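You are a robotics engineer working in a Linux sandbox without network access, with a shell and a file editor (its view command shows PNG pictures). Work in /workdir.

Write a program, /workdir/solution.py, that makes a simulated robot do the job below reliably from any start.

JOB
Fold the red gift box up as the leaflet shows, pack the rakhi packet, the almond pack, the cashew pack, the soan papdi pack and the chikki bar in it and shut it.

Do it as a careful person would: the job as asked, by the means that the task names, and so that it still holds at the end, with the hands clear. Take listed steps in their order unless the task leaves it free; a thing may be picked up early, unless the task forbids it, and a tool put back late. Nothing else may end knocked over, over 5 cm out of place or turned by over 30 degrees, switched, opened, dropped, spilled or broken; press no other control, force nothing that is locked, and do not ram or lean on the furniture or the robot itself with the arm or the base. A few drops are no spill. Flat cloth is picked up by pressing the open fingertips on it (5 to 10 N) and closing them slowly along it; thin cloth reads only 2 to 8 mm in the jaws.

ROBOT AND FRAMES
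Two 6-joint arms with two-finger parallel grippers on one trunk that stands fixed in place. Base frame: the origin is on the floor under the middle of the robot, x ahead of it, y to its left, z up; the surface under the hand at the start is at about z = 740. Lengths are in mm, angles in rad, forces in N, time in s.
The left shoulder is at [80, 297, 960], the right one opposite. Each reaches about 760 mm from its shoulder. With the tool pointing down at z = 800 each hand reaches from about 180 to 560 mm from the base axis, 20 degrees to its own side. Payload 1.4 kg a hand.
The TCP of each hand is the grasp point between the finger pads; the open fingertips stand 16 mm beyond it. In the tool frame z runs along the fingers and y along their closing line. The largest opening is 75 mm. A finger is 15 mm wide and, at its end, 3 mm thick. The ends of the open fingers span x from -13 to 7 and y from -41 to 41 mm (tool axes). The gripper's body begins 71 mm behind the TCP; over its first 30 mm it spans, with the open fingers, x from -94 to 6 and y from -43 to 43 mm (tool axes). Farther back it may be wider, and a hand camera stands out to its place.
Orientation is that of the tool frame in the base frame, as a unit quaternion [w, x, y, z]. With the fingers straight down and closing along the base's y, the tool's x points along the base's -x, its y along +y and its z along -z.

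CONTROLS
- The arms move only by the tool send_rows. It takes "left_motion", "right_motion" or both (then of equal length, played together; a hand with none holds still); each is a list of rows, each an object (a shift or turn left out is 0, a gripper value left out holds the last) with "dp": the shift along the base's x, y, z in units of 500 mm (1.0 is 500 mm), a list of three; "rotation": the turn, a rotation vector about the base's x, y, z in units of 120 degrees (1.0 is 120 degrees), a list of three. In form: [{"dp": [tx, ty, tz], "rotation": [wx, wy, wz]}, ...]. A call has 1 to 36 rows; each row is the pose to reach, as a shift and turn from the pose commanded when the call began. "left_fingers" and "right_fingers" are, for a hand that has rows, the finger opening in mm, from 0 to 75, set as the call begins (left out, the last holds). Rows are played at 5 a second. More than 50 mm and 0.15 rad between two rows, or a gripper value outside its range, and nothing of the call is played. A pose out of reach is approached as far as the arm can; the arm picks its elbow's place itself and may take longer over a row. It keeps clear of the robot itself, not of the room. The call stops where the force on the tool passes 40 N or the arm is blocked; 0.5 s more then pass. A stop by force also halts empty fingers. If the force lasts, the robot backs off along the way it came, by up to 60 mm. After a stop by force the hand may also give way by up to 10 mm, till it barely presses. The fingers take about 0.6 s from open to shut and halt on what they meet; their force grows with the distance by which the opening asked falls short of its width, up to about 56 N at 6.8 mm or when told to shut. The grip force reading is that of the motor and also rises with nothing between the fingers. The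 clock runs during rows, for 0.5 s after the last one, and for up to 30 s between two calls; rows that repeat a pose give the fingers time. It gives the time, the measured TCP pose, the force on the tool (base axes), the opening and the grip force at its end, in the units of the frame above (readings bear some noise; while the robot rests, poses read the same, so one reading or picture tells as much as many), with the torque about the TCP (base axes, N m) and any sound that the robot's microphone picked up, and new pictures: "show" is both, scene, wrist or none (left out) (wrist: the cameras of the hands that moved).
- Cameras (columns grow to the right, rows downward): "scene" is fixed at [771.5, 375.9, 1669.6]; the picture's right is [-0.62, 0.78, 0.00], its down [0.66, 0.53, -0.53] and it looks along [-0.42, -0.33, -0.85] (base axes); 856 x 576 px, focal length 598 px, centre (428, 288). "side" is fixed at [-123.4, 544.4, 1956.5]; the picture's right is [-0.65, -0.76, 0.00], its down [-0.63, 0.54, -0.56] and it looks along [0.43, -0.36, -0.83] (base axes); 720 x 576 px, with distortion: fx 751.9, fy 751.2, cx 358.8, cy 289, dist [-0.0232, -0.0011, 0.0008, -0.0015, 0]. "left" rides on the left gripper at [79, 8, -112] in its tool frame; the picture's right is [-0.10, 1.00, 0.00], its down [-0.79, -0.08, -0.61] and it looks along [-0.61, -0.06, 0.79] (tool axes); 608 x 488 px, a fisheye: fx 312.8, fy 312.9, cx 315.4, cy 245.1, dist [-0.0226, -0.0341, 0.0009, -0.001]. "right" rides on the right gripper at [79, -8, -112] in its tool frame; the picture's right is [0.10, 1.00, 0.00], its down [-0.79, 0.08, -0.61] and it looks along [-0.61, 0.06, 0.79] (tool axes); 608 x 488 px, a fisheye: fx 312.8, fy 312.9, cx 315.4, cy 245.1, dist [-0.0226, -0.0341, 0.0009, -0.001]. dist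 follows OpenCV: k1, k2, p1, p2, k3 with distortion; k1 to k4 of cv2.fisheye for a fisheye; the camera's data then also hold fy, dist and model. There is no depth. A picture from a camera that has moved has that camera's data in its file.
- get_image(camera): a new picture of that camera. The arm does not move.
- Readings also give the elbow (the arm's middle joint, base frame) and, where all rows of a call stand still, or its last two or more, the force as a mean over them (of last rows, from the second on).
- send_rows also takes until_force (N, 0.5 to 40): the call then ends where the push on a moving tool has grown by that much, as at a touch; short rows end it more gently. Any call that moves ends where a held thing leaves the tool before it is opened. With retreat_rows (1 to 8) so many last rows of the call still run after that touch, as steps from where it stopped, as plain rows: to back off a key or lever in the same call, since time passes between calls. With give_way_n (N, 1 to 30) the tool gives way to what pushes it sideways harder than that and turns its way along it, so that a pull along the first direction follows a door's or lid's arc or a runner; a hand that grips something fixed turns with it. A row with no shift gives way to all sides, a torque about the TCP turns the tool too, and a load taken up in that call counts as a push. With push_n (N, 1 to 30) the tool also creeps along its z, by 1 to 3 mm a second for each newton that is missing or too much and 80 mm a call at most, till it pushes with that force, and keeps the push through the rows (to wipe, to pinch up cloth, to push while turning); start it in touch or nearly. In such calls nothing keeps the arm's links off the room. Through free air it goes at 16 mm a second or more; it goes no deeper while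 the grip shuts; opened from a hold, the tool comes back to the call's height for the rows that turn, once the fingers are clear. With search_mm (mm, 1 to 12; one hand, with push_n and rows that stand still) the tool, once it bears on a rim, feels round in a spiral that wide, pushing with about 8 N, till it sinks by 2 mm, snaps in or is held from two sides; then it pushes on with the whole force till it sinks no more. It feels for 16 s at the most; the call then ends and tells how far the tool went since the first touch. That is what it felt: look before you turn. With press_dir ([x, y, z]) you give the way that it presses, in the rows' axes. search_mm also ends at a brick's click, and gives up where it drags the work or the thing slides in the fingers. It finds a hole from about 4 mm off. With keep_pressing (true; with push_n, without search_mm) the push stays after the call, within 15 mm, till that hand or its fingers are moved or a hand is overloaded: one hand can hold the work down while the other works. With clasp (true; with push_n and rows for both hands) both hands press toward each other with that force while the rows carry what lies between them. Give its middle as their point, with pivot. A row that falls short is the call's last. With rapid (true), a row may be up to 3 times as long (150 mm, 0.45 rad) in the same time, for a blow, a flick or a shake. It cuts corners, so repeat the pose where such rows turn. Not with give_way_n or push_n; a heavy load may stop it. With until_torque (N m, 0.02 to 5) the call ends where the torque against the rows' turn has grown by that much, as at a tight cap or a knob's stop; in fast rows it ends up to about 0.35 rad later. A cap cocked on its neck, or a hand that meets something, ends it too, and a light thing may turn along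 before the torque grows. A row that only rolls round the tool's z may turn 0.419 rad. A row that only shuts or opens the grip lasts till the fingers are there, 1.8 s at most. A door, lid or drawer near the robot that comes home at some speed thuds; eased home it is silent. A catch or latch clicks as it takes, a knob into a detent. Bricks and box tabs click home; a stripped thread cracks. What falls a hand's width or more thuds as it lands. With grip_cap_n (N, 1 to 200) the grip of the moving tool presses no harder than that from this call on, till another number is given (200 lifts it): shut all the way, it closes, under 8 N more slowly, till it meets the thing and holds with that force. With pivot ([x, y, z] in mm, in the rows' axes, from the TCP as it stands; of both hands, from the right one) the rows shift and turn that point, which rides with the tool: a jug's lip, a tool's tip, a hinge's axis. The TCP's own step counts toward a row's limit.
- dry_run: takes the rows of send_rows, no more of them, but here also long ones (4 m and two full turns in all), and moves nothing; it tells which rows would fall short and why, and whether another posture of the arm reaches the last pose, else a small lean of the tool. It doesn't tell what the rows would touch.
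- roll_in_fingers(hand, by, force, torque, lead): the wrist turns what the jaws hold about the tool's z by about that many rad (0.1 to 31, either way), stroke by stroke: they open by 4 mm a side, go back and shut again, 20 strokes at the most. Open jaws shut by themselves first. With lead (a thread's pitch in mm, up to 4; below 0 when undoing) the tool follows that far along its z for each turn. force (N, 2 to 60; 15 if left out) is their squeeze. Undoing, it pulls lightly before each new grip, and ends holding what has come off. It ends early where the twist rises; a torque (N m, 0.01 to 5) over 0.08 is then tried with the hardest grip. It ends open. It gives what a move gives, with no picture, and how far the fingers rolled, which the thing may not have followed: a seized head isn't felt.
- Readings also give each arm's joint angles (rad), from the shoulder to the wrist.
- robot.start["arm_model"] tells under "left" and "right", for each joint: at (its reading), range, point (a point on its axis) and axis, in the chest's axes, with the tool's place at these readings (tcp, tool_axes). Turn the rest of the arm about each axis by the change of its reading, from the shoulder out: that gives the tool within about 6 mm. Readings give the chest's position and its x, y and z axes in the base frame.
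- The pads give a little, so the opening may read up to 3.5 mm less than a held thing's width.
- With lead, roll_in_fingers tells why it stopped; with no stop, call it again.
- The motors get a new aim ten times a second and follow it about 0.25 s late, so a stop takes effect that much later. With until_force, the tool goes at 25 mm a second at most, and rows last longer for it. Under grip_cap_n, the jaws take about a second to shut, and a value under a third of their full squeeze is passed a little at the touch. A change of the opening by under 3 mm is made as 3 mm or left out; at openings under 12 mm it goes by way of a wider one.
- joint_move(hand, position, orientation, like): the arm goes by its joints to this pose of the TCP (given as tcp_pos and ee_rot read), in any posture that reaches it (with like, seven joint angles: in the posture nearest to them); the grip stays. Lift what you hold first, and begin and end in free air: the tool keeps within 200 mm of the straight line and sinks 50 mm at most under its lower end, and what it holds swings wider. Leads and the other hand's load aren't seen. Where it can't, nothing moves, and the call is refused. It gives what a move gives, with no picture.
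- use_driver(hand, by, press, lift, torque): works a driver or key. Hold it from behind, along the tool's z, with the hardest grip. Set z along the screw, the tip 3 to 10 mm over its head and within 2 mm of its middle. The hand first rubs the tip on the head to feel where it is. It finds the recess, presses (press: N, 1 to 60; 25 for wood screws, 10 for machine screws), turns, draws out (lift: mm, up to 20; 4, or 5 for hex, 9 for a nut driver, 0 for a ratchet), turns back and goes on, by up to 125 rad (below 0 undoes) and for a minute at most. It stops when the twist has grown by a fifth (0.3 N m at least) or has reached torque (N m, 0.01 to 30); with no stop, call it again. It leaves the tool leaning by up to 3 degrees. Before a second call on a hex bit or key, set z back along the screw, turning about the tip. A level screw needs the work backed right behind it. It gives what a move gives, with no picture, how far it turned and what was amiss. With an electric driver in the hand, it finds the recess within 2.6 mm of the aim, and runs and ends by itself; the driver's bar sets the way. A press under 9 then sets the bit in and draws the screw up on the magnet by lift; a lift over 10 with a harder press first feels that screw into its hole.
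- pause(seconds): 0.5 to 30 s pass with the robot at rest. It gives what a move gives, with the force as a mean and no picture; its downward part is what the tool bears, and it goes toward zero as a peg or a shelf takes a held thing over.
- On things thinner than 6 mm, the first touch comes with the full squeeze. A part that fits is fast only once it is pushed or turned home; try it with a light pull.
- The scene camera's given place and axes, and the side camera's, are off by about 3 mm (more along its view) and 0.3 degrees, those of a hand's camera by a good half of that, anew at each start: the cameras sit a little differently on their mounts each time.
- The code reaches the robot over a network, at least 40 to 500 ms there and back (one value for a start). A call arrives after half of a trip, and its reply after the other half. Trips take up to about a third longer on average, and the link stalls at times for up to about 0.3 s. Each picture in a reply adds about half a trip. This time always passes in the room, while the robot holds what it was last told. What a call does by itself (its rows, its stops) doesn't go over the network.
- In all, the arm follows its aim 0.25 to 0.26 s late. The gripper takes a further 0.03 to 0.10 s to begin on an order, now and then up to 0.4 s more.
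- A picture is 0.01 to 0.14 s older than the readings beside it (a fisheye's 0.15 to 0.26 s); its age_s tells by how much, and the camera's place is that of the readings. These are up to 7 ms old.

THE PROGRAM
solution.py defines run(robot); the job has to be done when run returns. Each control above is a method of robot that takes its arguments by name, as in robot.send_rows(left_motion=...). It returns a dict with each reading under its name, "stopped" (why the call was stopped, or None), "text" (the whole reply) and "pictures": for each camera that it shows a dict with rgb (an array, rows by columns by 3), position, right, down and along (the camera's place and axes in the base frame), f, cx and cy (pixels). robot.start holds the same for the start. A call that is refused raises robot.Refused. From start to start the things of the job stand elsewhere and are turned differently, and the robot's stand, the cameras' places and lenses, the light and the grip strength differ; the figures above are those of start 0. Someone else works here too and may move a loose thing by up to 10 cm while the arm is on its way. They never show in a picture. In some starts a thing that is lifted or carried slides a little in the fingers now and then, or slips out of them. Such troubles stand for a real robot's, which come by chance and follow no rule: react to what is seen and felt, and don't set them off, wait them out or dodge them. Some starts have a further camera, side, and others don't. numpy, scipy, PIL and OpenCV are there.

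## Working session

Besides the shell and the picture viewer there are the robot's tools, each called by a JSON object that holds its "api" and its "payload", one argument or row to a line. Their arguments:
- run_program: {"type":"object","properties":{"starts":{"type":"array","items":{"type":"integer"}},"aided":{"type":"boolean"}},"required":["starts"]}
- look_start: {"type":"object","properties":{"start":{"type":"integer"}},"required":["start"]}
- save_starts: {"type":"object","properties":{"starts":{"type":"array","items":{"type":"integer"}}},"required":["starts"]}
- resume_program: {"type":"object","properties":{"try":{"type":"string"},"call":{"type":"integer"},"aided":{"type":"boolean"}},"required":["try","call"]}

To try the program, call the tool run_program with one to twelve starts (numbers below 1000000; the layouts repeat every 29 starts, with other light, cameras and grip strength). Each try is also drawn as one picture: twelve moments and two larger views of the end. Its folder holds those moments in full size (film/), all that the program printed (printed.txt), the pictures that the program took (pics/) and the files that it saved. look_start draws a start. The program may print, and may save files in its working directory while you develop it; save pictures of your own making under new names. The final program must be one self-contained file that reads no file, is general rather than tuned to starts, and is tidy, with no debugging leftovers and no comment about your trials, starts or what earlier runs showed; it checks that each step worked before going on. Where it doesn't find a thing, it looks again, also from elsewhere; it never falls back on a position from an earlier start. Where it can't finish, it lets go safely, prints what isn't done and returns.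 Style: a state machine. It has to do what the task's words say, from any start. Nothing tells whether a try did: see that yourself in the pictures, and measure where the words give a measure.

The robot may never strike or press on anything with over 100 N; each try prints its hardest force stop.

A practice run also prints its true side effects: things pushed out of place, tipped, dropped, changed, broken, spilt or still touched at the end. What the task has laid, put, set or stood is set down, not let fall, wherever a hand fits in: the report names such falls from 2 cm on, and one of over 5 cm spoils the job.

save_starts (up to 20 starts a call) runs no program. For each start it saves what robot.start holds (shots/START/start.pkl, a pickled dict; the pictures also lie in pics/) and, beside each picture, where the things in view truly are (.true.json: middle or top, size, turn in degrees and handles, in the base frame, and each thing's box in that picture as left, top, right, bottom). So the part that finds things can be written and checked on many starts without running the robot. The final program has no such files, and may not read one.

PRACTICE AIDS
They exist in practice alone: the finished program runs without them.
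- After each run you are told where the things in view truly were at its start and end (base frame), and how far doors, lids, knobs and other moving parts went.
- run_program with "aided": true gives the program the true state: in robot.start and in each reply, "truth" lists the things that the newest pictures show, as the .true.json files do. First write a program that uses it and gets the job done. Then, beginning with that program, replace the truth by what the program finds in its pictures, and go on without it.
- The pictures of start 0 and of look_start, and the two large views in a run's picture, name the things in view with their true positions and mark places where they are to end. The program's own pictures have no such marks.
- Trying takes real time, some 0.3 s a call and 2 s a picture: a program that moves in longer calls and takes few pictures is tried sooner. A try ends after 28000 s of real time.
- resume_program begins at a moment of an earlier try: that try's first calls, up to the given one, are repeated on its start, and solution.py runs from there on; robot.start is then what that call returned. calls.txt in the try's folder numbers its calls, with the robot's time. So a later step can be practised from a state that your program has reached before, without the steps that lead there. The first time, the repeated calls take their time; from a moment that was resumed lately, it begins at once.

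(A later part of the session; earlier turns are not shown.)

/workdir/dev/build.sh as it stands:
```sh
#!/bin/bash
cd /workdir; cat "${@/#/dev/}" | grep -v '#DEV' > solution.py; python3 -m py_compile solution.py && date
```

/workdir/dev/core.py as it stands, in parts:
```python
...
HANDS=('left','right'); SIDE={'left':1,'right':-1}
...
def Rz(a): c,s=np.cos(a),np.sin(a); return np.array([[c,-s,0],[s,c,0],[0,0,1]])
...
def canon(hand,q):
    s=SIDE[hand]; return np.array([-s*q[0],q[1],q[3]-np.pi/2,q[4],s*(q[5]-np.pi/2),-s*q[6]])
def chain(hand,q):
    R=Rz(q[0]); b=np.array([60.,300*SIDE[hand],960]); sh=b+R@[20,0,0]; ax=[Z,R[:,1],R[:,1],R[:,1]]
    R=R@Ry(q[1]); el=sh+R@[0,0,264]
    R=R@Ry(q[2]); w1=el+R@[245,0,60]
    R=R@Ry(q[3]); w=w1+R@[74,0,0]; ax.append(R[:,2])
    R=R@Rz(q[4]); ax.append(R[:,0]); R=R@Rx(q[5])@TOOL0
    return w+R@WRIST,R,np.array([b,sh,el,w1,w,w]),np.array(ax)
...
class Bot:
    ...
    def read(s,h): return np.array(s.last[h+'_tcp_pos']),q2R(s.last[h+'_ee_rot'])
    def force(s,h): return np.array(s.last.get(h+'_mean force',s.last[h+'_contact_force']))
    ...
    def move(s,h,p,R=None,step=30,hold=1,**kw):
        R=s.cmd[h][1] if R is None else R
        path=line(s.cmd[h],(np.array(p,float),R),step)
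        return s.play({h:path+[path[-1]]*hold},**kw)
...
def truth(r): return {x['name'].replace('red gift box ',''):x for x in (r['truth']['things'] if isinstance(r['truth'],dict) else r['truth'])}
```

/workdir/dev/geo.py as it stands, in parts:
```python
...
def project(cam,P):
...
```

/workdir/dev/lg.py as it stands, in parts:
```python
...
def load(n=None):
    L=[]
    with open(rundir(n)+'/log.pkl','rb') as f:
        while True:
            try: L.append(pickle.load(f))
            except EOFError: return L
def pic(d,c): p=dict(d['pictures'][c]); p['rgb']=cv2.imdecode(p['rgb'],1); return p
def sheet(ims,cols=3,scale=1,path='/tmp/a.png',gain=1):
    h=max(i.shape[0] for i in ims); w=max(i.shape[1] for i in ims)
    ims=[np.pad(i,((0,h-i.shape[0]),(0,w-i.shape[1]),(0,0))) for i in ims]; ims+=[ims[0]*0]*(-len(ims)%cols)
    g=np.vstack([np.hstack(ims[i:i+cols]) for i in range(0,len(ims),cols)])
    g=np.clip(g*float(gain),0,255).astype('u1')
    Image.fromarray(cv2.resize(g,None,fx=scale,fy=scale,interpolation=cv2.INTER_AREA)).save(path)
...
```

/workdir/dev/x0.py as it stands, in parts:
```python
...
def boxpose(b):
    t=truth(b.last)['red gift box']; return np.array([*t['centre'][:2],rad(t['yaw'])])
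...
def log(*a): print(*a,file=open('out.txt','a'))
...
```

```bash
cd /workdir; cat runs/018*/out.txt | tr -s ' '
```

```text
-1 -0.3490658503988659 [ 6. 37.5 16. ]
PINCH left side 10 24 4
3 touch o 55.3 -2.3 in -7.6 1.2 w 63.0 g 0.2 F 2 5 A -0.0 [407.0, 62.0] 
5 touch o 56.7 -2.2 in -6.2 2.0 w 63.0 g 0.0 F 1 6 A -0.0 [406.0, 62.0] 
7 touch o 59.0 -2.4 in -3.9 1.4 w 63.0 g 0.0 F -2 4 A -0.0 [406.0, 62.0] 
8 press o 56.2 -9.1 in -6.3 -5.1 w 62.7 g 0.0 F -3 24 A -0.0 [406.0, 62.0] 
9 close o 51.8 -8.9 in -4.5 -5.4 w 56.4 g 9.8 F -1 24 A 0.1 [408.0, 63.0] 
10 lean 5 o 50.1 -5.3 in -6.3 -5.5 w 56.4 g 8.4 F 3 24 A 4.3 [408.0, 63.0] 
11 lean 10 o 48.2 -0.6 in -7.7 -5.4 w 56.1 g 8.1 F 4 24 A 9.5 [408.0, 63.0] 
12 lean 15 o 46.7 3.8 in -8.3 -5.8 w 55.8 g 6.6 F 3 24 A 15.0 [408.0, 63.0] 
13 lean 20 o 34.6 3.7 in -4.6 -5.9 w 40.3 g 0.1 F 1 24 A 2.0 [407.0, 63.0] 
16 up o 53.0 68.2 in -19.6 51.0 w 74.6 g 0.1 F 0 -1 A 2.0 [405.0, 61.0] 
PINCH left side 10 24 4
19 touch o 54.8 -2.4 in -7.9 0.6 w 62.7 g 0.0 F -4 4 A 2.0 [405.0, 61.0] 
21 touch o 55.7 -2.1 in -7.0 1.2 w 62.7 g 0.1 F 0 4 A 2.1 [404.0, 61.0] 
23 touch o 57.7 -2.4 in -4.9 0.7 w 62.7 g 0.1 F -2 4 A 2.1 [404.0, 61.0] 
24 press o 55.9 -7.5 in -6.4 -4.3 w 62.4 g 0.0 F -1 22 A 2.1 [405.0, 61.0] 
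25 close o 52.1 -7.6 in -5.6 -4.5 w 57.8 g 11.7 F 1 24 A 2.2 [406.0, 62.0] 
26 lean 5 o 50.6 -3.7 in -7.2 -4.6 w 57.8 g 10.7 F 3 25 A 6.5 [406.0, 62.0] 
27 lean 10 o 48.7 0.2 in -8.5 -5.2 w 57.4 g 9.3 F 3 24 A 10.9 [406.0, 62.0] 
28 lean 15 o 46.9 4.9 in -9.3 -5.2 w 57.1 g 7.7 F 2 25 A 16.5 [406.0, 62.0] 
29 lean 20 o 45.0 9.5 in -9.9 -5.2 w 56.8 g 6.4 F 3 24 A 21.9 [406.0, 62.0] 
30 lean 25 o 42.0 13.4 in -11.1 -5.5 w 56.4 g 10.0 F 1 25 A 27.3 [406.0, 62.0] 
31 lean 30 o 39.1 17.2 in -11.7 -5.8 w 55.8 g 7.6 F 2 24 A 32.7 [406.0, 62.0] 
32 lean 35 o 36.4 21.3 in -11.6 -5.9 w 55.1 g 8.2 F 2 22 A 38.4 [406.0, 62.0] 
33 lean 40 o 33.2 24.9 in -11.7 -6.0 w 54.5 g 5.7 F 1 26 A 43.9 [406.0, 62.0] 
36 up o 43.1 92.9 in -18.8 50.7 w 74.9 g 0.0 F 0 -1 A 17.5 [404.0, 61.0] 
hold [ 0.4 0.2 26. ] None
42 hook tip 45.7 1.3 F 6.5 -0.15 A 19.9 [404.0, 61.0, 741.0] 0 
43 Ft 2.0 tip 43.5 7.1 F 7.1 -1.1 A 26.4 [404.0, 61.0, 741.0] 0 
44 Ft 2.2 tip 40.8 12.1 F 10.4 -1.3 A 32.5 [404.0, 61.0, 741.0] 0 
45 Ft 2.5 tip 38.2 15.3 F 8.0 -0.6 A 37.0 [404.0, 61.0, 741.0] 0 
46 Ft 3.0 tip 35.3 19.1 F 8.1 -0.5 A 42.0 [404.0, 61.0, 741.0] 0 
47 Ft 3.5 tip 33.0 21.4 F 6.5 -0.6 A 45.5 [404.0, 61.0, 741.0] 0 
48 Ft 4.2 tip 27.7 26.1 F 9.0 0.0 A 53.2 [404.0, 61.0, 741.0] 0 
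49 Ft 4.2 tip 22.1 30.3 F 6.3 -0.6 A 60.8 [404.0, 61.0, 741.0] 0 
50 off tip 61.1 22.2 F -3.8 -0.1 A 28.6 [404.0, 61.0, 741.0] 0 
50 wait tip 61.6 22.2 F -3.5 0.29 A 28.6 [404.0, 61.0, 741.0] 0 
51 hook tip 39.2 12.4 F 4.3 0.14 A 34.7 [404.0, 61.0, 741.0] 0 
52 Ft 2.0 tip 34.6 18.4 F 7.2 -0.2 A 42.8 [404.0, 61.0, 741.0] 0 
53 Ft 2.0 tip 31.3 22.7 F 9.2 0.3 A 48.7 [404.0, 61.0, 741.0] 0 
54 Ft 2.3 tip 27.9 25.4 F 6.6 -1.5 A 53.4 [404.0, 61.0, 741.0] 0 
55 Ft 2.8 tip 23.5 28.6 F 6.6 -1.0 A 59.2 [404.0, 61.0, 741.0] 0 
56 Ft 3.1 tip 19.1 31.4 F 8.6 -1.7 A 65.1 [404.0, 61.0, 741.0] 0 
57 Ft 3.4 tip 12.5 34.0 F 8.4 -1.5 A 72.4 [404.0, 61.0, 741.0] 0 
58 Ft 3.5 tip 6.3 36.0 F 8.2 -1.6 A 79.1 [404.0, 61.0, 741.0] 0 
59 Ft 3.7 tip 3.2 36.1 F 6.2 -0.6 A 83.4 [404.0, 61.0, 741.0] 0 
60 Ft 4.3 tip -1.4 36.3 F 8.1 -0.7 A 90.1 [404.0, 61.0, 741.0] 0 
61 off tip 60.5 21.4 F -2.1 1.7 A 46.0 [404.0, 61.0, 741.0] 0 
61 wait tip 60.9 21.1 F -2.2 0.42 A 46.0 [404.0, 60.0, 741.0] 0 
62 hook tip 20.6 23.9 F 5.9 0.63 A 60.7 [404.0, 60.0, 741.0] 0 
63 Ft 2.0 tip 12.0 28.7 F 6.1 -1.0 A 71.9 [404.0, 60.0, 741.0] 0 
64 Ft 1.5 tip 6.7 30.6 F 4.6 -1.6 A 78.8 [404.0, 60.0, 741.0] 0 
65 Ft 1.7 tip 5.2 31.2 F 5.7 -2.8 A 80.8 [404.0, 60.0, 741.0] 0 
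66 Ft 2.6 tip 3.0 31.4 F 4.3 -4.5 A 83.2 [404.0, 60.0, 741.0] 0 
67 Ft 3.4 tip 0.9 31.6 F 5.9 -2.6 A 86.6 [404.0, 60.0, 741.0] 0 
68 Ft 4.1 tip -2.3 31.4 F 6.9 -2.8 A 91.9 [404.0, 60.0, 741.0] 0 
69 Ft 4.5 tip -8.1 31.0 F 2.8 -2.0 A 101.6 [404.0, 60.0, 741.0] 0 
70 Ft 4.3 tip -12.1 29.8 F 8.1 -1.9 A 109.3 [404.0, 60.0, 741.0] 0 
71 Ft 4.3 tip -16.1 28.2 F 7.6 0.1 A 116.9 [404.0, 60.0, 741.0] 0 
72 off tip 59.3 21.9 F -4.1 0.0 A 61.0 [404.0, 60.0, 741.0] 0 
72 wait tip 60.1 22.1 F -3.4 0.23 A 61.0 [404.0, 60.0, 741.0] 0 
73 hook tip 6.7 29.6 F 5.8 0.08 A 76.7 [404.0, 60.0, 741.0] 0 
74 Ft 2.0 tip 2.0 31.7 F 8.0 -3.2 A 86.8 [404.0, 60.0, 741.0] 0 
75 Ft 1.7 tip -0.5 32.8 F 5.6 -2.9 A 89.9 [404.0, 60.0, 741.0] 0 
76 Ft 2.4 tip -4.4 32.5 F 5.8 -2.7 A 96.5 [404.0, 60.0, 741.0] 0 
77 Ft 2.6 tip -8.0 32.1 F 6.6 -2.2 A 102.6 [404.0, 60.0, 741.0] 0 
78 Ft 2.9 tip -9.8 31.3 F 7.5 -2.0 A 106.8 [403.0, 60.0, 741.0] 0 
79 Ft 3.5 tip -11.9 30.6 F 7.5 -1.2 A 110.5 [403.0, 60.0, 741.0] 0 
80 Ft 4.1 tip -16.1 29.1 F 8.0 -1.4 A 118.0 [403.0, 60.0, 741.0] 0 
81 Ft 4.2 tip -21.1 25.8 F 7.3 0.4 A 128.3 [403.0, 60.0, 741.0] 0 
82 Ft 3.9 tip -23.6 23.5 F 6.9 1.5 A 134.1 [403.0, 60.0, 741.0] 0 
83 Ft 4.2 tip -23.9 23.2 F 7.6 2.3 A 134.7 [403.0, 60.0, 741.0] 0 
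84 Ft 5.2 tip -24.8 22.3 F 2.8 2.8 A 135.2 [403.0, 60.0, 741.0] 0 
85 Ft 6.2 tip -25.1 22.2 F 5.2 2.3 A 135.6 [403.0, 60.0, 741.0] 0 
86 Ft 7.2 tip -26.1 21.7 F 7.5 4.1 A 136.4 [403.0, 60.0, 741.0] 0 
87 Ft 8.2 tip -26.9 20.9 F 4.9 4.5 A 137.3 [403.0, 60.0, 741.0] 0 
88 Ft 9.2 tip -27.5 20.5 F 7.5 4.1 A 137.9 [403.0, 60.0, 741.0] 0 
89 Ft 10.2 tip -28.6 19.6 F 6.0 6.2 A 139.3 [403.0, 60.0, 741.0] 0 
90 Ft 11.2 tip -29.2 18.9 F 6.6 7.0 A 140.5 [403.0, 60.0, 741.0] 0 
91 off tip 60.3 21.8 F -5.7 0.1 A 82.3 [403.0, 60.0, 741.0] 0 
91 wait tip 61.6 21.8 F -3.4 0.2 A 82.3 [403.0, 60.0, 741.0] 0 
92 hook tip -11.8 33.1 F 3.1 -1.05 A 109.5 [403.0, 60.0, 741.0] 0 
93 Ft 2.0 tip -16.4 31.6 F 5.8 -0.7 A 117.7 [403.0, 60.0, 741.0] 0 
94 Ft 2.0 tip -19.4 29.6 F 4.7 0.2 A 123.3 [403.0, 60.0, 741.0] 0 
95 Ft 2.3 tip -22.8 27.6 F 4.8 -0.5 A 129.3 [403.0, 60.0, 741.0] 0 
96 Ft 2.6 tip -25.6 25.3 F 5.6 1.5 A 134.8 [403.0, 60.0, 741.0] 0 
97 Ft 3.0 tip -25.8 24.7 F 4.2 2.4 A 134.9 [403.0, 60.0, 741.0] 0 
98 Ft 4.0 tip -26.2 24.3 F 5.2 2.8 A 135.1 [403.0, 60.0, 741.0] 0 
99 Ft 5.0 tip -26.9 23.6 F 4.1 2.8 A 135.5 [403.0, 60.0, 741.0] 0 
100 Ft 6.0 tip -27.4 23.2 F 4.0 3.1 A 136.1 [403.0, 60.0, 741.0] 0 
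101 Ft 7.0 tip -28.0 23.0 F 6.7 4.3 A 136.8 [403.0, 60.0, 741.0] 0 
102 Ft 8.0 tip -29.3 21.8 F 3.7 5.4 A 137.9 [403.0, 60.0, 741.0] 0 
103 Ft 9.0 tip -30.1 21.5 F 5.3 5.7 A 139.2 [403.0, 60.0, 741.0] 0 
104 Ft 10.0 tip -31.0 20.6 F 8.7 7.4 A 140.6 [403.0, 60.0, 741.0] 0 
105 Ft 11.0 tip -31.7 19.5 F 7.4 8.3 A 142.3 [403.0, 60.0, 741.0] 0 
106 Ft 11.9 tip -32.1 19.1 F 7.0 8.6 A 142.8 [403.0, 60.0, 741.0] 0 
107 Ft 12.9 tip -33.1 18.2 F 6.5 9.5 A 143.8 [403.0, 60.0, 741.0] 0 
108 Ft 13.9 tip -34.5 16.3 F 7.3 9.9 A 144.8 [403.0, 60.0, 741.0] 0 
109 Ft 14.9 tip -35.3 15.3 F 9.9 12.1 A 146.3 [403.0, 60.0, 741.0] 0 
110 Ft 15.9 tip -36.1 14.5 F 7.0 13.5 A 147.3 [403.0, 60.0, 741.0] 0 
111 Ft 16.9 tip -36.6 14.0 F 6.9 13.9 A 148.0 [403.0, 60.0, 741.0] 0 
112 Ft 17.9 tip -37.6 12.5 F 7.6 13.9 A 150.6 [403.0, 60.0, 741.0] 0 
113 Ft 18.7 tip -39.9 7.7 F 10.3 15.5 A 159.5 [403.0, 60.0, 741.0] 0 
114 Ft 18.6 tip -39.1 6.8 F 5.8 18.2 A 160.5 [403.0, 60.0, 741.0] 0 
115 off tip 61.6 21.9 F -4.7 0.0 A 93.8 [403.0, 60.0, 741.0] 0 
115 wait tip 62.4 21.8 F -3.5 0.16 A 93.8 [403.0, 60.0, 741.0] 0 
```

```bash
cd /workdir; sed -n '58,63p' runs/018*/calls.txt | cut -c1-200; cat > dev/e9.py <<'E'
def run(robot):
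    b=Bot(robot); h='left'; part='left side'; pose=boxpose(b); D=Rz(pose[2])@[-1.,0,0]
    A=lambda:truth(b.last)[part]['now']
    log('start',A())
    for i in range(2): b.last=robot.pause(seconds=30); log('held',A(),b.force(h))
    b.move(h,b.cmd[h][0]+D*90-Z*15,step=10); log('off',A())
    b.last=robot.pause(seconds=10); log('off',A())
    # the inner finger bends it back
    p,R=b.read(h); b.cmd[h]=(p,R)
    for i in range(5):
        b.move(h,b.cmd[h][0]+D*8-Z*3,step=5); log('back',A(),b.force(h))
    b.move(h,b.cmd[h][0]-D*25+Z*60,step=10); log('off',A())
E
cd dev; ./build.sh core.py geo.py carton.py x0.py x1.py e9.py
```

```text
58 135.8 s send_rows
59 136.9 s send_rows
60 138.2 s send_rows
61 139.5 s send_rows
62 143.4 s send_rows
63 154.3 s pause
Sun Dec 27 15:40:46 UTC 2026
```

{"api": "resume_program", "payload": {
  "try": "018_start12",
  "call": 60,
  "aided": true
}}

```text
start 12: the program ran to its end; ended at 221 s after 10 calls; force stops 0; side effects: gift is still touched; gift back is still touched; picture: runs/019_start12/film.png
truly, at the start (base frame, mm): red gift box middle [408.0, 62.0, 742.0], turned -170.0 degrees; rakhi packet middle [321.0, 450.0, 748.0], turned -17.0 degrees; red gift box inside top [408.0, 61.0, 743.0], turned -170.0 degrees; almond pack middle [437.0, 437.0, 750.0], turned -163.0 degrees; cashew pack middle [535.0, 453.0, 750.0], turned -93.0 degrees; soan papdi pack middle [339.0, 312.0, 750.0], turned -61.0 degrees; chikki bar middle [442.0, -360.0, 748.0], turned -114.0 degrees; red gift box inner wall middle [377.0, 232.0, 742.0], turned to 0.0 degrees (shut 90.0, open 0.0); red gift box right lid wing middle [333.0, -180.0, 742.0], turned to 0.0 degrees (shut 90.0, open 0.0); red gift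 box lid flap middle [466.0, -257.0, 742.0], turned to -0.0 degrees (shut 90.0, open 0.0); red gift box wall top middle [382.0, 203.0, 742.0], turned to -0.0 degrees (shut 90.0, open 0.0); red gift box front wall middle [387.0, 174.0, 742.0], turned to -0.0 degrees (shut 90.0, open 0.0); red gift box right front ear middle [262.0, 150.0, 742.0], turned to -0.0 degrees (shut 90.0, open 0.0); red gift box lid middle [448.0, -155.0, 741.0], turned to 0.1 degrees (shut 90.0, open 0.0); red gift box left front ear middle [513.0, 196.0, 742.0], turned to -0.0 degrees (shut 90.0, open 0.0); red gift box right back ear middle [302.0, -72.0, 742.0], turned to -0.0 degrees (shut 90.0, open 0.0)
truly, at the end (base frame, mm): red gift box middle [403.0, 60.0, 741.0], turned -169.0 degrees; rakhi packet middle [321.0, 450.0, 748.0], turned -17.0 degrees; red gift box inside top [403.0, 59.0, 743.0], turned -169.0 degrees; almond pack middle [437.0, 437.0, 750.0], turned -163.0 degrees; cashew pack middle [535.0, 453.0, 750.0], turned -93.0 degrees; soan papdi pack middle [339.0, 312.0, 750.0], turned -61.0 degrees; chikki bar middle [442.0, -360.0, 748.0], turned -114.0 degrees; red gift box back wall middle [426.0, -51.0, 741.0], turned to 0.1 degrees (shut 90.0, open 0.0); red gift box left front ear middle [497.0, 194.0, 762.0], turned to 0.1 degrees (shut 90.0, open 0.0); red gift box left side middle [519.0, 84.0, 762.0], turned to 50.3 degrees (shut 90.0, open 0.0); red gift box left back ear middle [541.0, -27.0, 762.0], turned to -0.0 degrees (shut 90.0, open 0.0); red gift box right back ear middle [300.0, -75.0, 742.0], turned to 0.2 degrees (shut 90.0, open 0.0); red gift box right side middle [277.0, 35.0, 742.0], turned to 0.1 degrees (shut 90.0, open 0.0); red gift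 box lid middle [447.0, -157.0, 741.0], turned to -0.1 degrees (shut 90.0, open 0.0); red gift box front wall middle [381.0, 171.0, 742.0], turned to -0.0 degrees (shut 90.0, open 0.0); red gift box wall top middle [375.0, 201.0, 742.0], turned to -0.0 degrees (shut 90.0, open 0.0)
truly, parts that move: red gift box inner wall turns from 90 (shut) to 0 (open) degrees: 0 at the start, 0 to 0 on the way, -0 at the end; red gift box right lid wing turns from 90 (shut) to 0 (open) degrees: 0 at the start, 0 to 0 on the way, 0 at the end; red gift box lid flap turns from 90 (shut) to 0 (open) degrees: -0 at the start, -0 to -0 on the way, -0 at the end; red gift box wall top turns from 90 (shut) to 0 (open) degrees: -0 at the start, -0 to -0 on the way, -0 at the end; red gift box front wall turns from 90 (shut) to 0 (open) degrees: -0 at the start, -0 to -0 on the way, -0 at the end; red gift box right front ear turns from 90 (shut) to 0 (open) degrees: -0 at the start, -0 to -0 on the way, 0 at the end; red gift box lid turns from 90 (shut) to 0 (open) degrees: 0.1 at the start, -0.1 to 0.1 on the way, -0.1 at the end; red gift box left front ear turns from 90 (shut) to 0 (open) degrees: -0 at the start, -0 to 0.1 on the way, 0.1 at the end
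3  left hand out of reach, approached as far as the arm can: row 1 (row 1: joint 4 at its end (1 is at the shoulder); short by 3.0 mm and 0.0 rad)
4  left hand out of reach, approached as far as the arm can: row 1 (row 1: joint 4 at its end (1 is at the shoulder); short by 3.0 mm and 0.0 rad)
5  left hand out of reach, approached as far as the arm can: row 2 (row 2: joint 4 at its end (1 is at the shoulder); short by 7.0 mm and 0.0 rad)
6  left hand out of reach, approached as far as the arm can: row 1 (row 1: the arm can't take that pose from this posture; short by 3.0 mm and 0.0 rad)
```

```bash
cd /workdir; cat runs/019*/out.txt | tr -s ' '
```

```text
start 83.4
held 85.8 [ 5.89 1.14 -1.35]
held 87.1 [ 4.93 1.12 -1.58]
off 50.3
off 50.3
back 50.3 [-5.6 1.3 -0.6]
back 50.3 [-1.8 -0.4 -0.2]
back 50.3 [ 0.5 -1.5 -1. ]
back 50.3 [ 0. -0.2 -1.9]
back 50.3 [-0.8 -0.8 -0.2]
off 50.3
```

```bash
cd /workdir/dev; cat > a11.py <<'E'
from lg import *
def hand_spheres(h,w):
    S=[(x,y,-91,21) for x in(-74,-44,-14) for y in(-23,0,23)]+[(-44,0,-128,40),(-44,0,-166,40),(79,8*SIDE[h],-114,23),(45,0,-128,14),(15,0,-128,14)]
    return np.array(S,float)
def spheres(h,q,w):
    p,R,pts,ax=chain(h,q); S=hand_spheres(h,w); out=[np.c_[S[:,:3]@R.T+p,S[:,3]]]
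    for a,b,n,r in((4,3,2,40),(3,2,6,40),(2,1,6,45)):
        out.append(np.c_[pts[a]+(pts[b]-pts[a])*np.linspace(0,1,n+1)[1:,None],np.full(n,r)])
    return np.vstack(out)
ims=[]
L=load(18)
for n,c in((37,'scene'),(72,'scene')):
    d=[d for d in L if d['n']>=n and c in d['pictures']][0]; cam=pic(d,c); im=cv2.resize(cam['rgb'],None,fx=2,fy=2,interpolation=cv2.INTER_CUBIC); im=(255*(im/255.)**.6).astype('u1'); raw=im.copy()
    for h in HANDS:
        S=spheres(h,canon(h,d[h+'_joint angles']),75); uv=project(cam,S[:,:3])*2; dep=(S[:,:3]-cam['position'])@cam['along']
        for (u,v),r,z in zip(uv,S[:,3],dep): cv2.circle(im,(int(u),int(v)),int(2*r*cam['f']/z),(0,255,0),1,cv2.LINE_AA)
    ims+=[raw[150:900,400:1250],im[150:900,400:1250]]
sheet(ims[2:],2)
E
python3 a11.py
```

```text
(no output)
```

View /tmp/a.png

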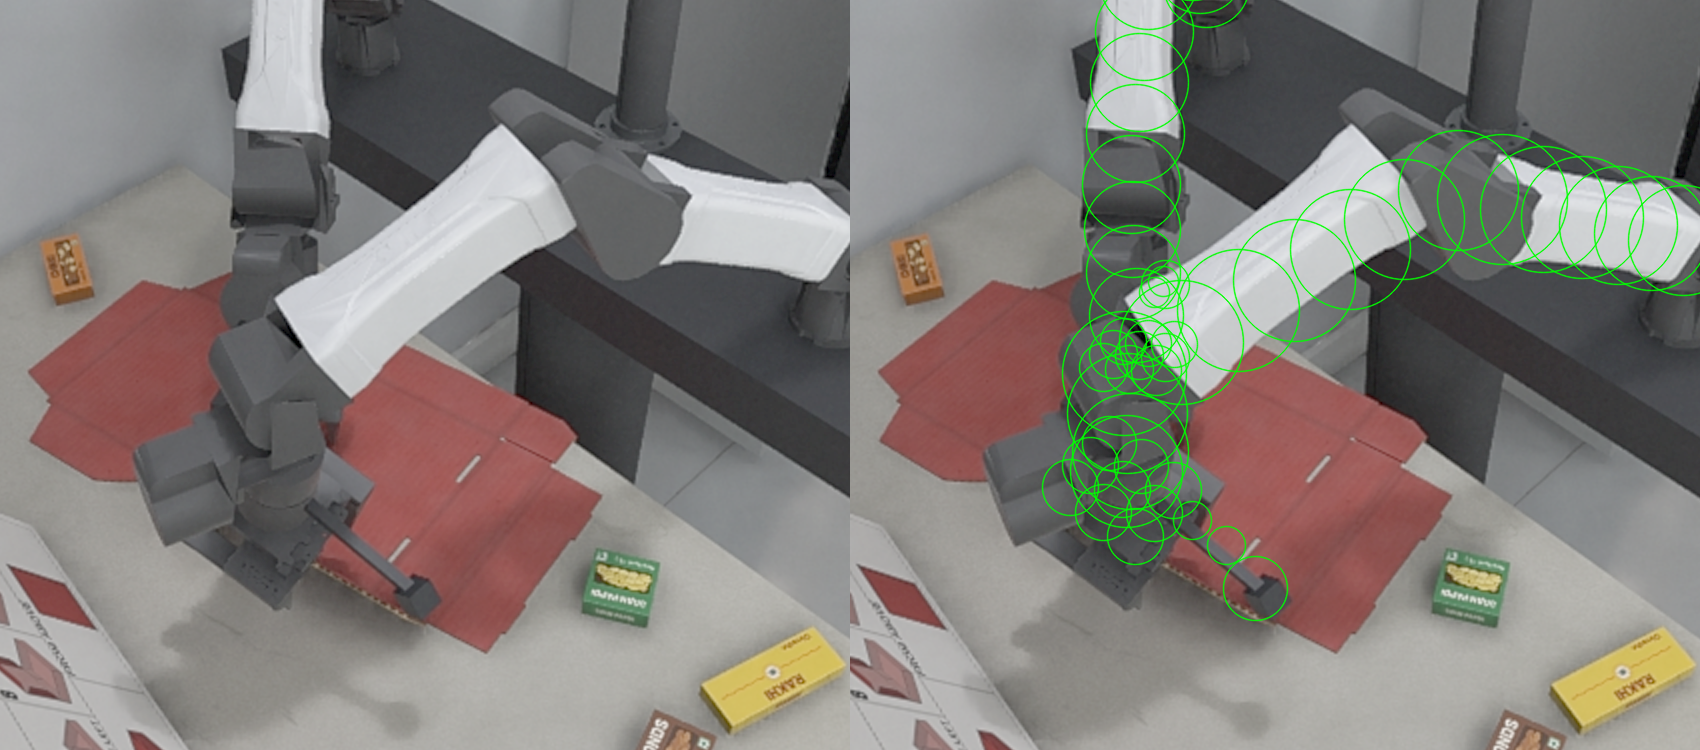

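```bash
cd /workdir/dev; ls; cat core.py; cat build.sh
```

```text
a1.py
a10.py
a11.py
a2.py
a3.py
a4.py
a5.py
a6.py
a7.py
a8.py
a9.py
blank_avg.npy
build.sh
cal12.pkl
carton.py
core.py
e1.py
e2.py
e3.py
e4.py
e5.py
e6.py
e7.py
e8.py
e9.py
geo.py
kin.py
lg.py
rect.py
v.py
x0.py
x1.py
import numpy as np, cv2, pickle, os
from scipy.spatial.transform import Rotation as Rot
HANDS=('left','right'); SIDE={'left':1,'right':-1}
X,Y,Z=np.eye(3)
rad=np.radians
DOWN=np.diag([-1.,1,-1])
def turn(axis,a): return Rot.from_rotvec(np.asarray(axis,float)/np.linalg.norm(axis)*a).as_matrix()
def rotvec(R): return Rot.from_matrix(R).as_rotvec()
def from_rotvec(v): return Rot.from_rotvec(v).as_matrix()
def q2R(q): return Rot.from_quat([q[1],q[2],q[3],q[0]]).as_matrix()
def Rz(a): c,s=np.cos(a),np.sin(a); return np.array([[c,-s,0],[s,c,0],[0,0,1]])
def Ry(a): c,s=np.cos(a),np.sin(a); return np.array([[c,0,s],[0,1,0],[-s,0,c]])
def Rx(a): c,s=np.cos(a),np.sin(a); return np.array([[1,0,0],[0,c,-s],[0,s,c]])
TOOL0=np.array([[0.,0,1],[0,1,0],[-1,0,0]])
WRIST=np.array([44.,0,166.3])
LO=np.array([-2.5,-1.536,-1.536,-1.536,-1.536,-2.059]); HI=np.array([2.5,2.059,1.483,1.536,1.536,2.059])
def canon(hand,q):
    s=SIDE[hand]; return np.array([-s*q[0],q[1],q[3]-np.pi/2,q[4],s*(q[5]-np.pi/2),-s*q[6]])
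def chain(hand,q):
    R=Rz(q[0]); b=np.array([60.,300*SIDE[hand],960]); sh=b+R@[20,0,0]; ax=[Z,R[:,1],R[:,1],R[:,1]]
    R=R@Ry(q[1]); el=sh+R@[0,0,264]
    R=R@Ry(q[2]); w1=el+R@[245,0,60]
    R=R@Ry(q[3]); w=w1+R@[74,0,0]; ax.append(R[:,2])
    R=R@Rz(q[4]); ax.append(R[:,0]); R=R@Rx(q[5])@TOOL0
    return w+R@WRIST,R,np.array([b,sh,el,w1,w,w]),np.array(ax)
def fk(hand,q): return chain(hand,q)[:2]
def ik(hand,p,R):
    """joint angles and the smallest margin (rad) to a limit"""
    w=p-R@WRIST-[60,300*SIDE[hand],960]; a=np.arctan2(w[1],w[0])
    M=Rz(-a)@R@TOOL0.T
    q4=np.arcsin(np.clip(M[1,0],-1,1)); pitch=np.arctan2(-M[2,0],M[0,0]); q5=np.arctan2(-M[1,2],M[1,1])
    r=np.hypot(w[0],w[1])-20-74*np.cos(pitch); z=w[2]+74*np.sin(pitch)
    L=np.hypot(245,60); d=np.hypot(r,z); c=(d*d-264**2-L*L)/(2*264*L)
    e=np.arccos(np.clip(c,-1,1)); q1=np.arctan2(r,z)-np.arctan2(L*np.sin(e),264+L*np.cos(e))
    q2=e-np.arctan2(245,60)
    q=np.array([a,q1,q2,pitch-q1-q2,q4,q5])
    m=min(np.min(q-LO),np.min(HI-q),(264+L-6-d)/100)
    return q,m
def line(a,b,step=30,ang=0.11,least=1):
    d=b[0]-a[0]; rv=rotvec(b[1]@a[1].T)
    n=max(least,int(np.ceil(max(np.linalg.norm(d)/step,np.linalg.norm(rv)/ang))))
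    return [(a[0]+d*i/n,from_rotvec(rv*i/n)@a[1]) for i in range(1,n+1)]
class Bot:
    def __init__(s,robot):
        s.robot=robot; s.last=robot.start; s.log=[]; s.n=0
        s.cmd={h:s.read(h) for h in HANDS}
        s.record('start',{},robot.start)
    def record(s,tag,kw,r):
        d={k:v for k,v in r.items() if k!='pictures'}
        d['pictures']={c:{**p,'rgb':cv2.imencode('.png',p['rgb'])[1]} for c,p in (r.get('pictures') or {}).items()}
        d['tag']=tag; d['kw']={k:v for k,v in kw.items() if 'motion' not in k}; d['cmd']=dict(s.cmd); d['n']=s.n
        with open('log.pkl','ab') as f: pickle.dump(d,f)
    def read(s,h): return np.array(s.last[h+'_tcp_pos']),q2R(s.last[h+'_ee_rot'])
    def force(s,h): return np.array(s.last.get(h+'_mean force',s.last[h+'_contact_force']))
    def play(s,paths,tag='',**kw):
        n=max(map(len,paths.values())); paths={h:list(p)+[p[-1]]*(n-len(p)) for h,p in paths.items()}
        for i in range(0,n,36):
            k=dict(kw)
            if i+36<n: k.pop('show',None)
            for h,p in paths.items():
                p0,R0=s.cmd[h]
                k[h+'_motion']=[{'dp':((a-p0)/500).tolist(),'rotation':(rotvec(R@R0.T)/rad(120)).tolist()} for a,R in p[i:i+36]]
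            r=s.last=s.robot.send_rows(**k); s.n+=1
            short=[l for l in r['text'].split('\n') if 'out of reach' in l]
            if short: print(s.n,tag,short[0][:200])
            for h,p in paths.items(): s.cmd[h]=s.read(h) if r['stopped'] or any(l.startswith(h) for l in short) else p[i:i+36][-1]
            s.record(tag,k,r)
            if r['stopped']: break
        return r
    def move(s,h,p,R=None,step=30,hold=1,**kw):
        R=s.cmd[h][1] if R is None else R
        path=line(s.cmd[h],(np.array(p,float),R),step)
        return s.play({h:path+[path[-1]]*hold},**kw)
    def jmove(s,h,p,R,hold=2,**kw):
        q0=ik(h,*s.cmd[h])[0]; q1,m=ik(h,np.array(p,float),R)
        if m<0: print('unreachable',h,p,q1.round(2)); return
        P=[fk(h,q0+(q1-q0)*t) for t in np.linspace(0,1,20)]
        n=max(2,int(np.ceil(19*max(max(np.linalg.norm(a[0]-b[0])/40,np.linalg.norm(rotvec(a[1]@b[1].T))/0.13) for a,b in zip(P,P[1:])))))
        path=[fk(h,q0+(q1-q0)*t) for t in np.linspace(0,1,n+1)[1:]]
        return s.play({h:path+[path[-1]]*hold},**kw)
    def snap(s,c,tag=''):
        r=s.robot.get_image(camera=c); s.n+=1; s.record(tag,{},r); return r
def truth(r): return {x['name'].replace('red gift box ',''):x for x in (r['truth']['things'] if isinstance(r['truth'],dict) else r['truth'])}
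#!/bin/bash
cd /workdir; cat "${@/#/dev/}" | grep -v '#DEV' > solution.py; python3 -m py_compile solution.py && date
```

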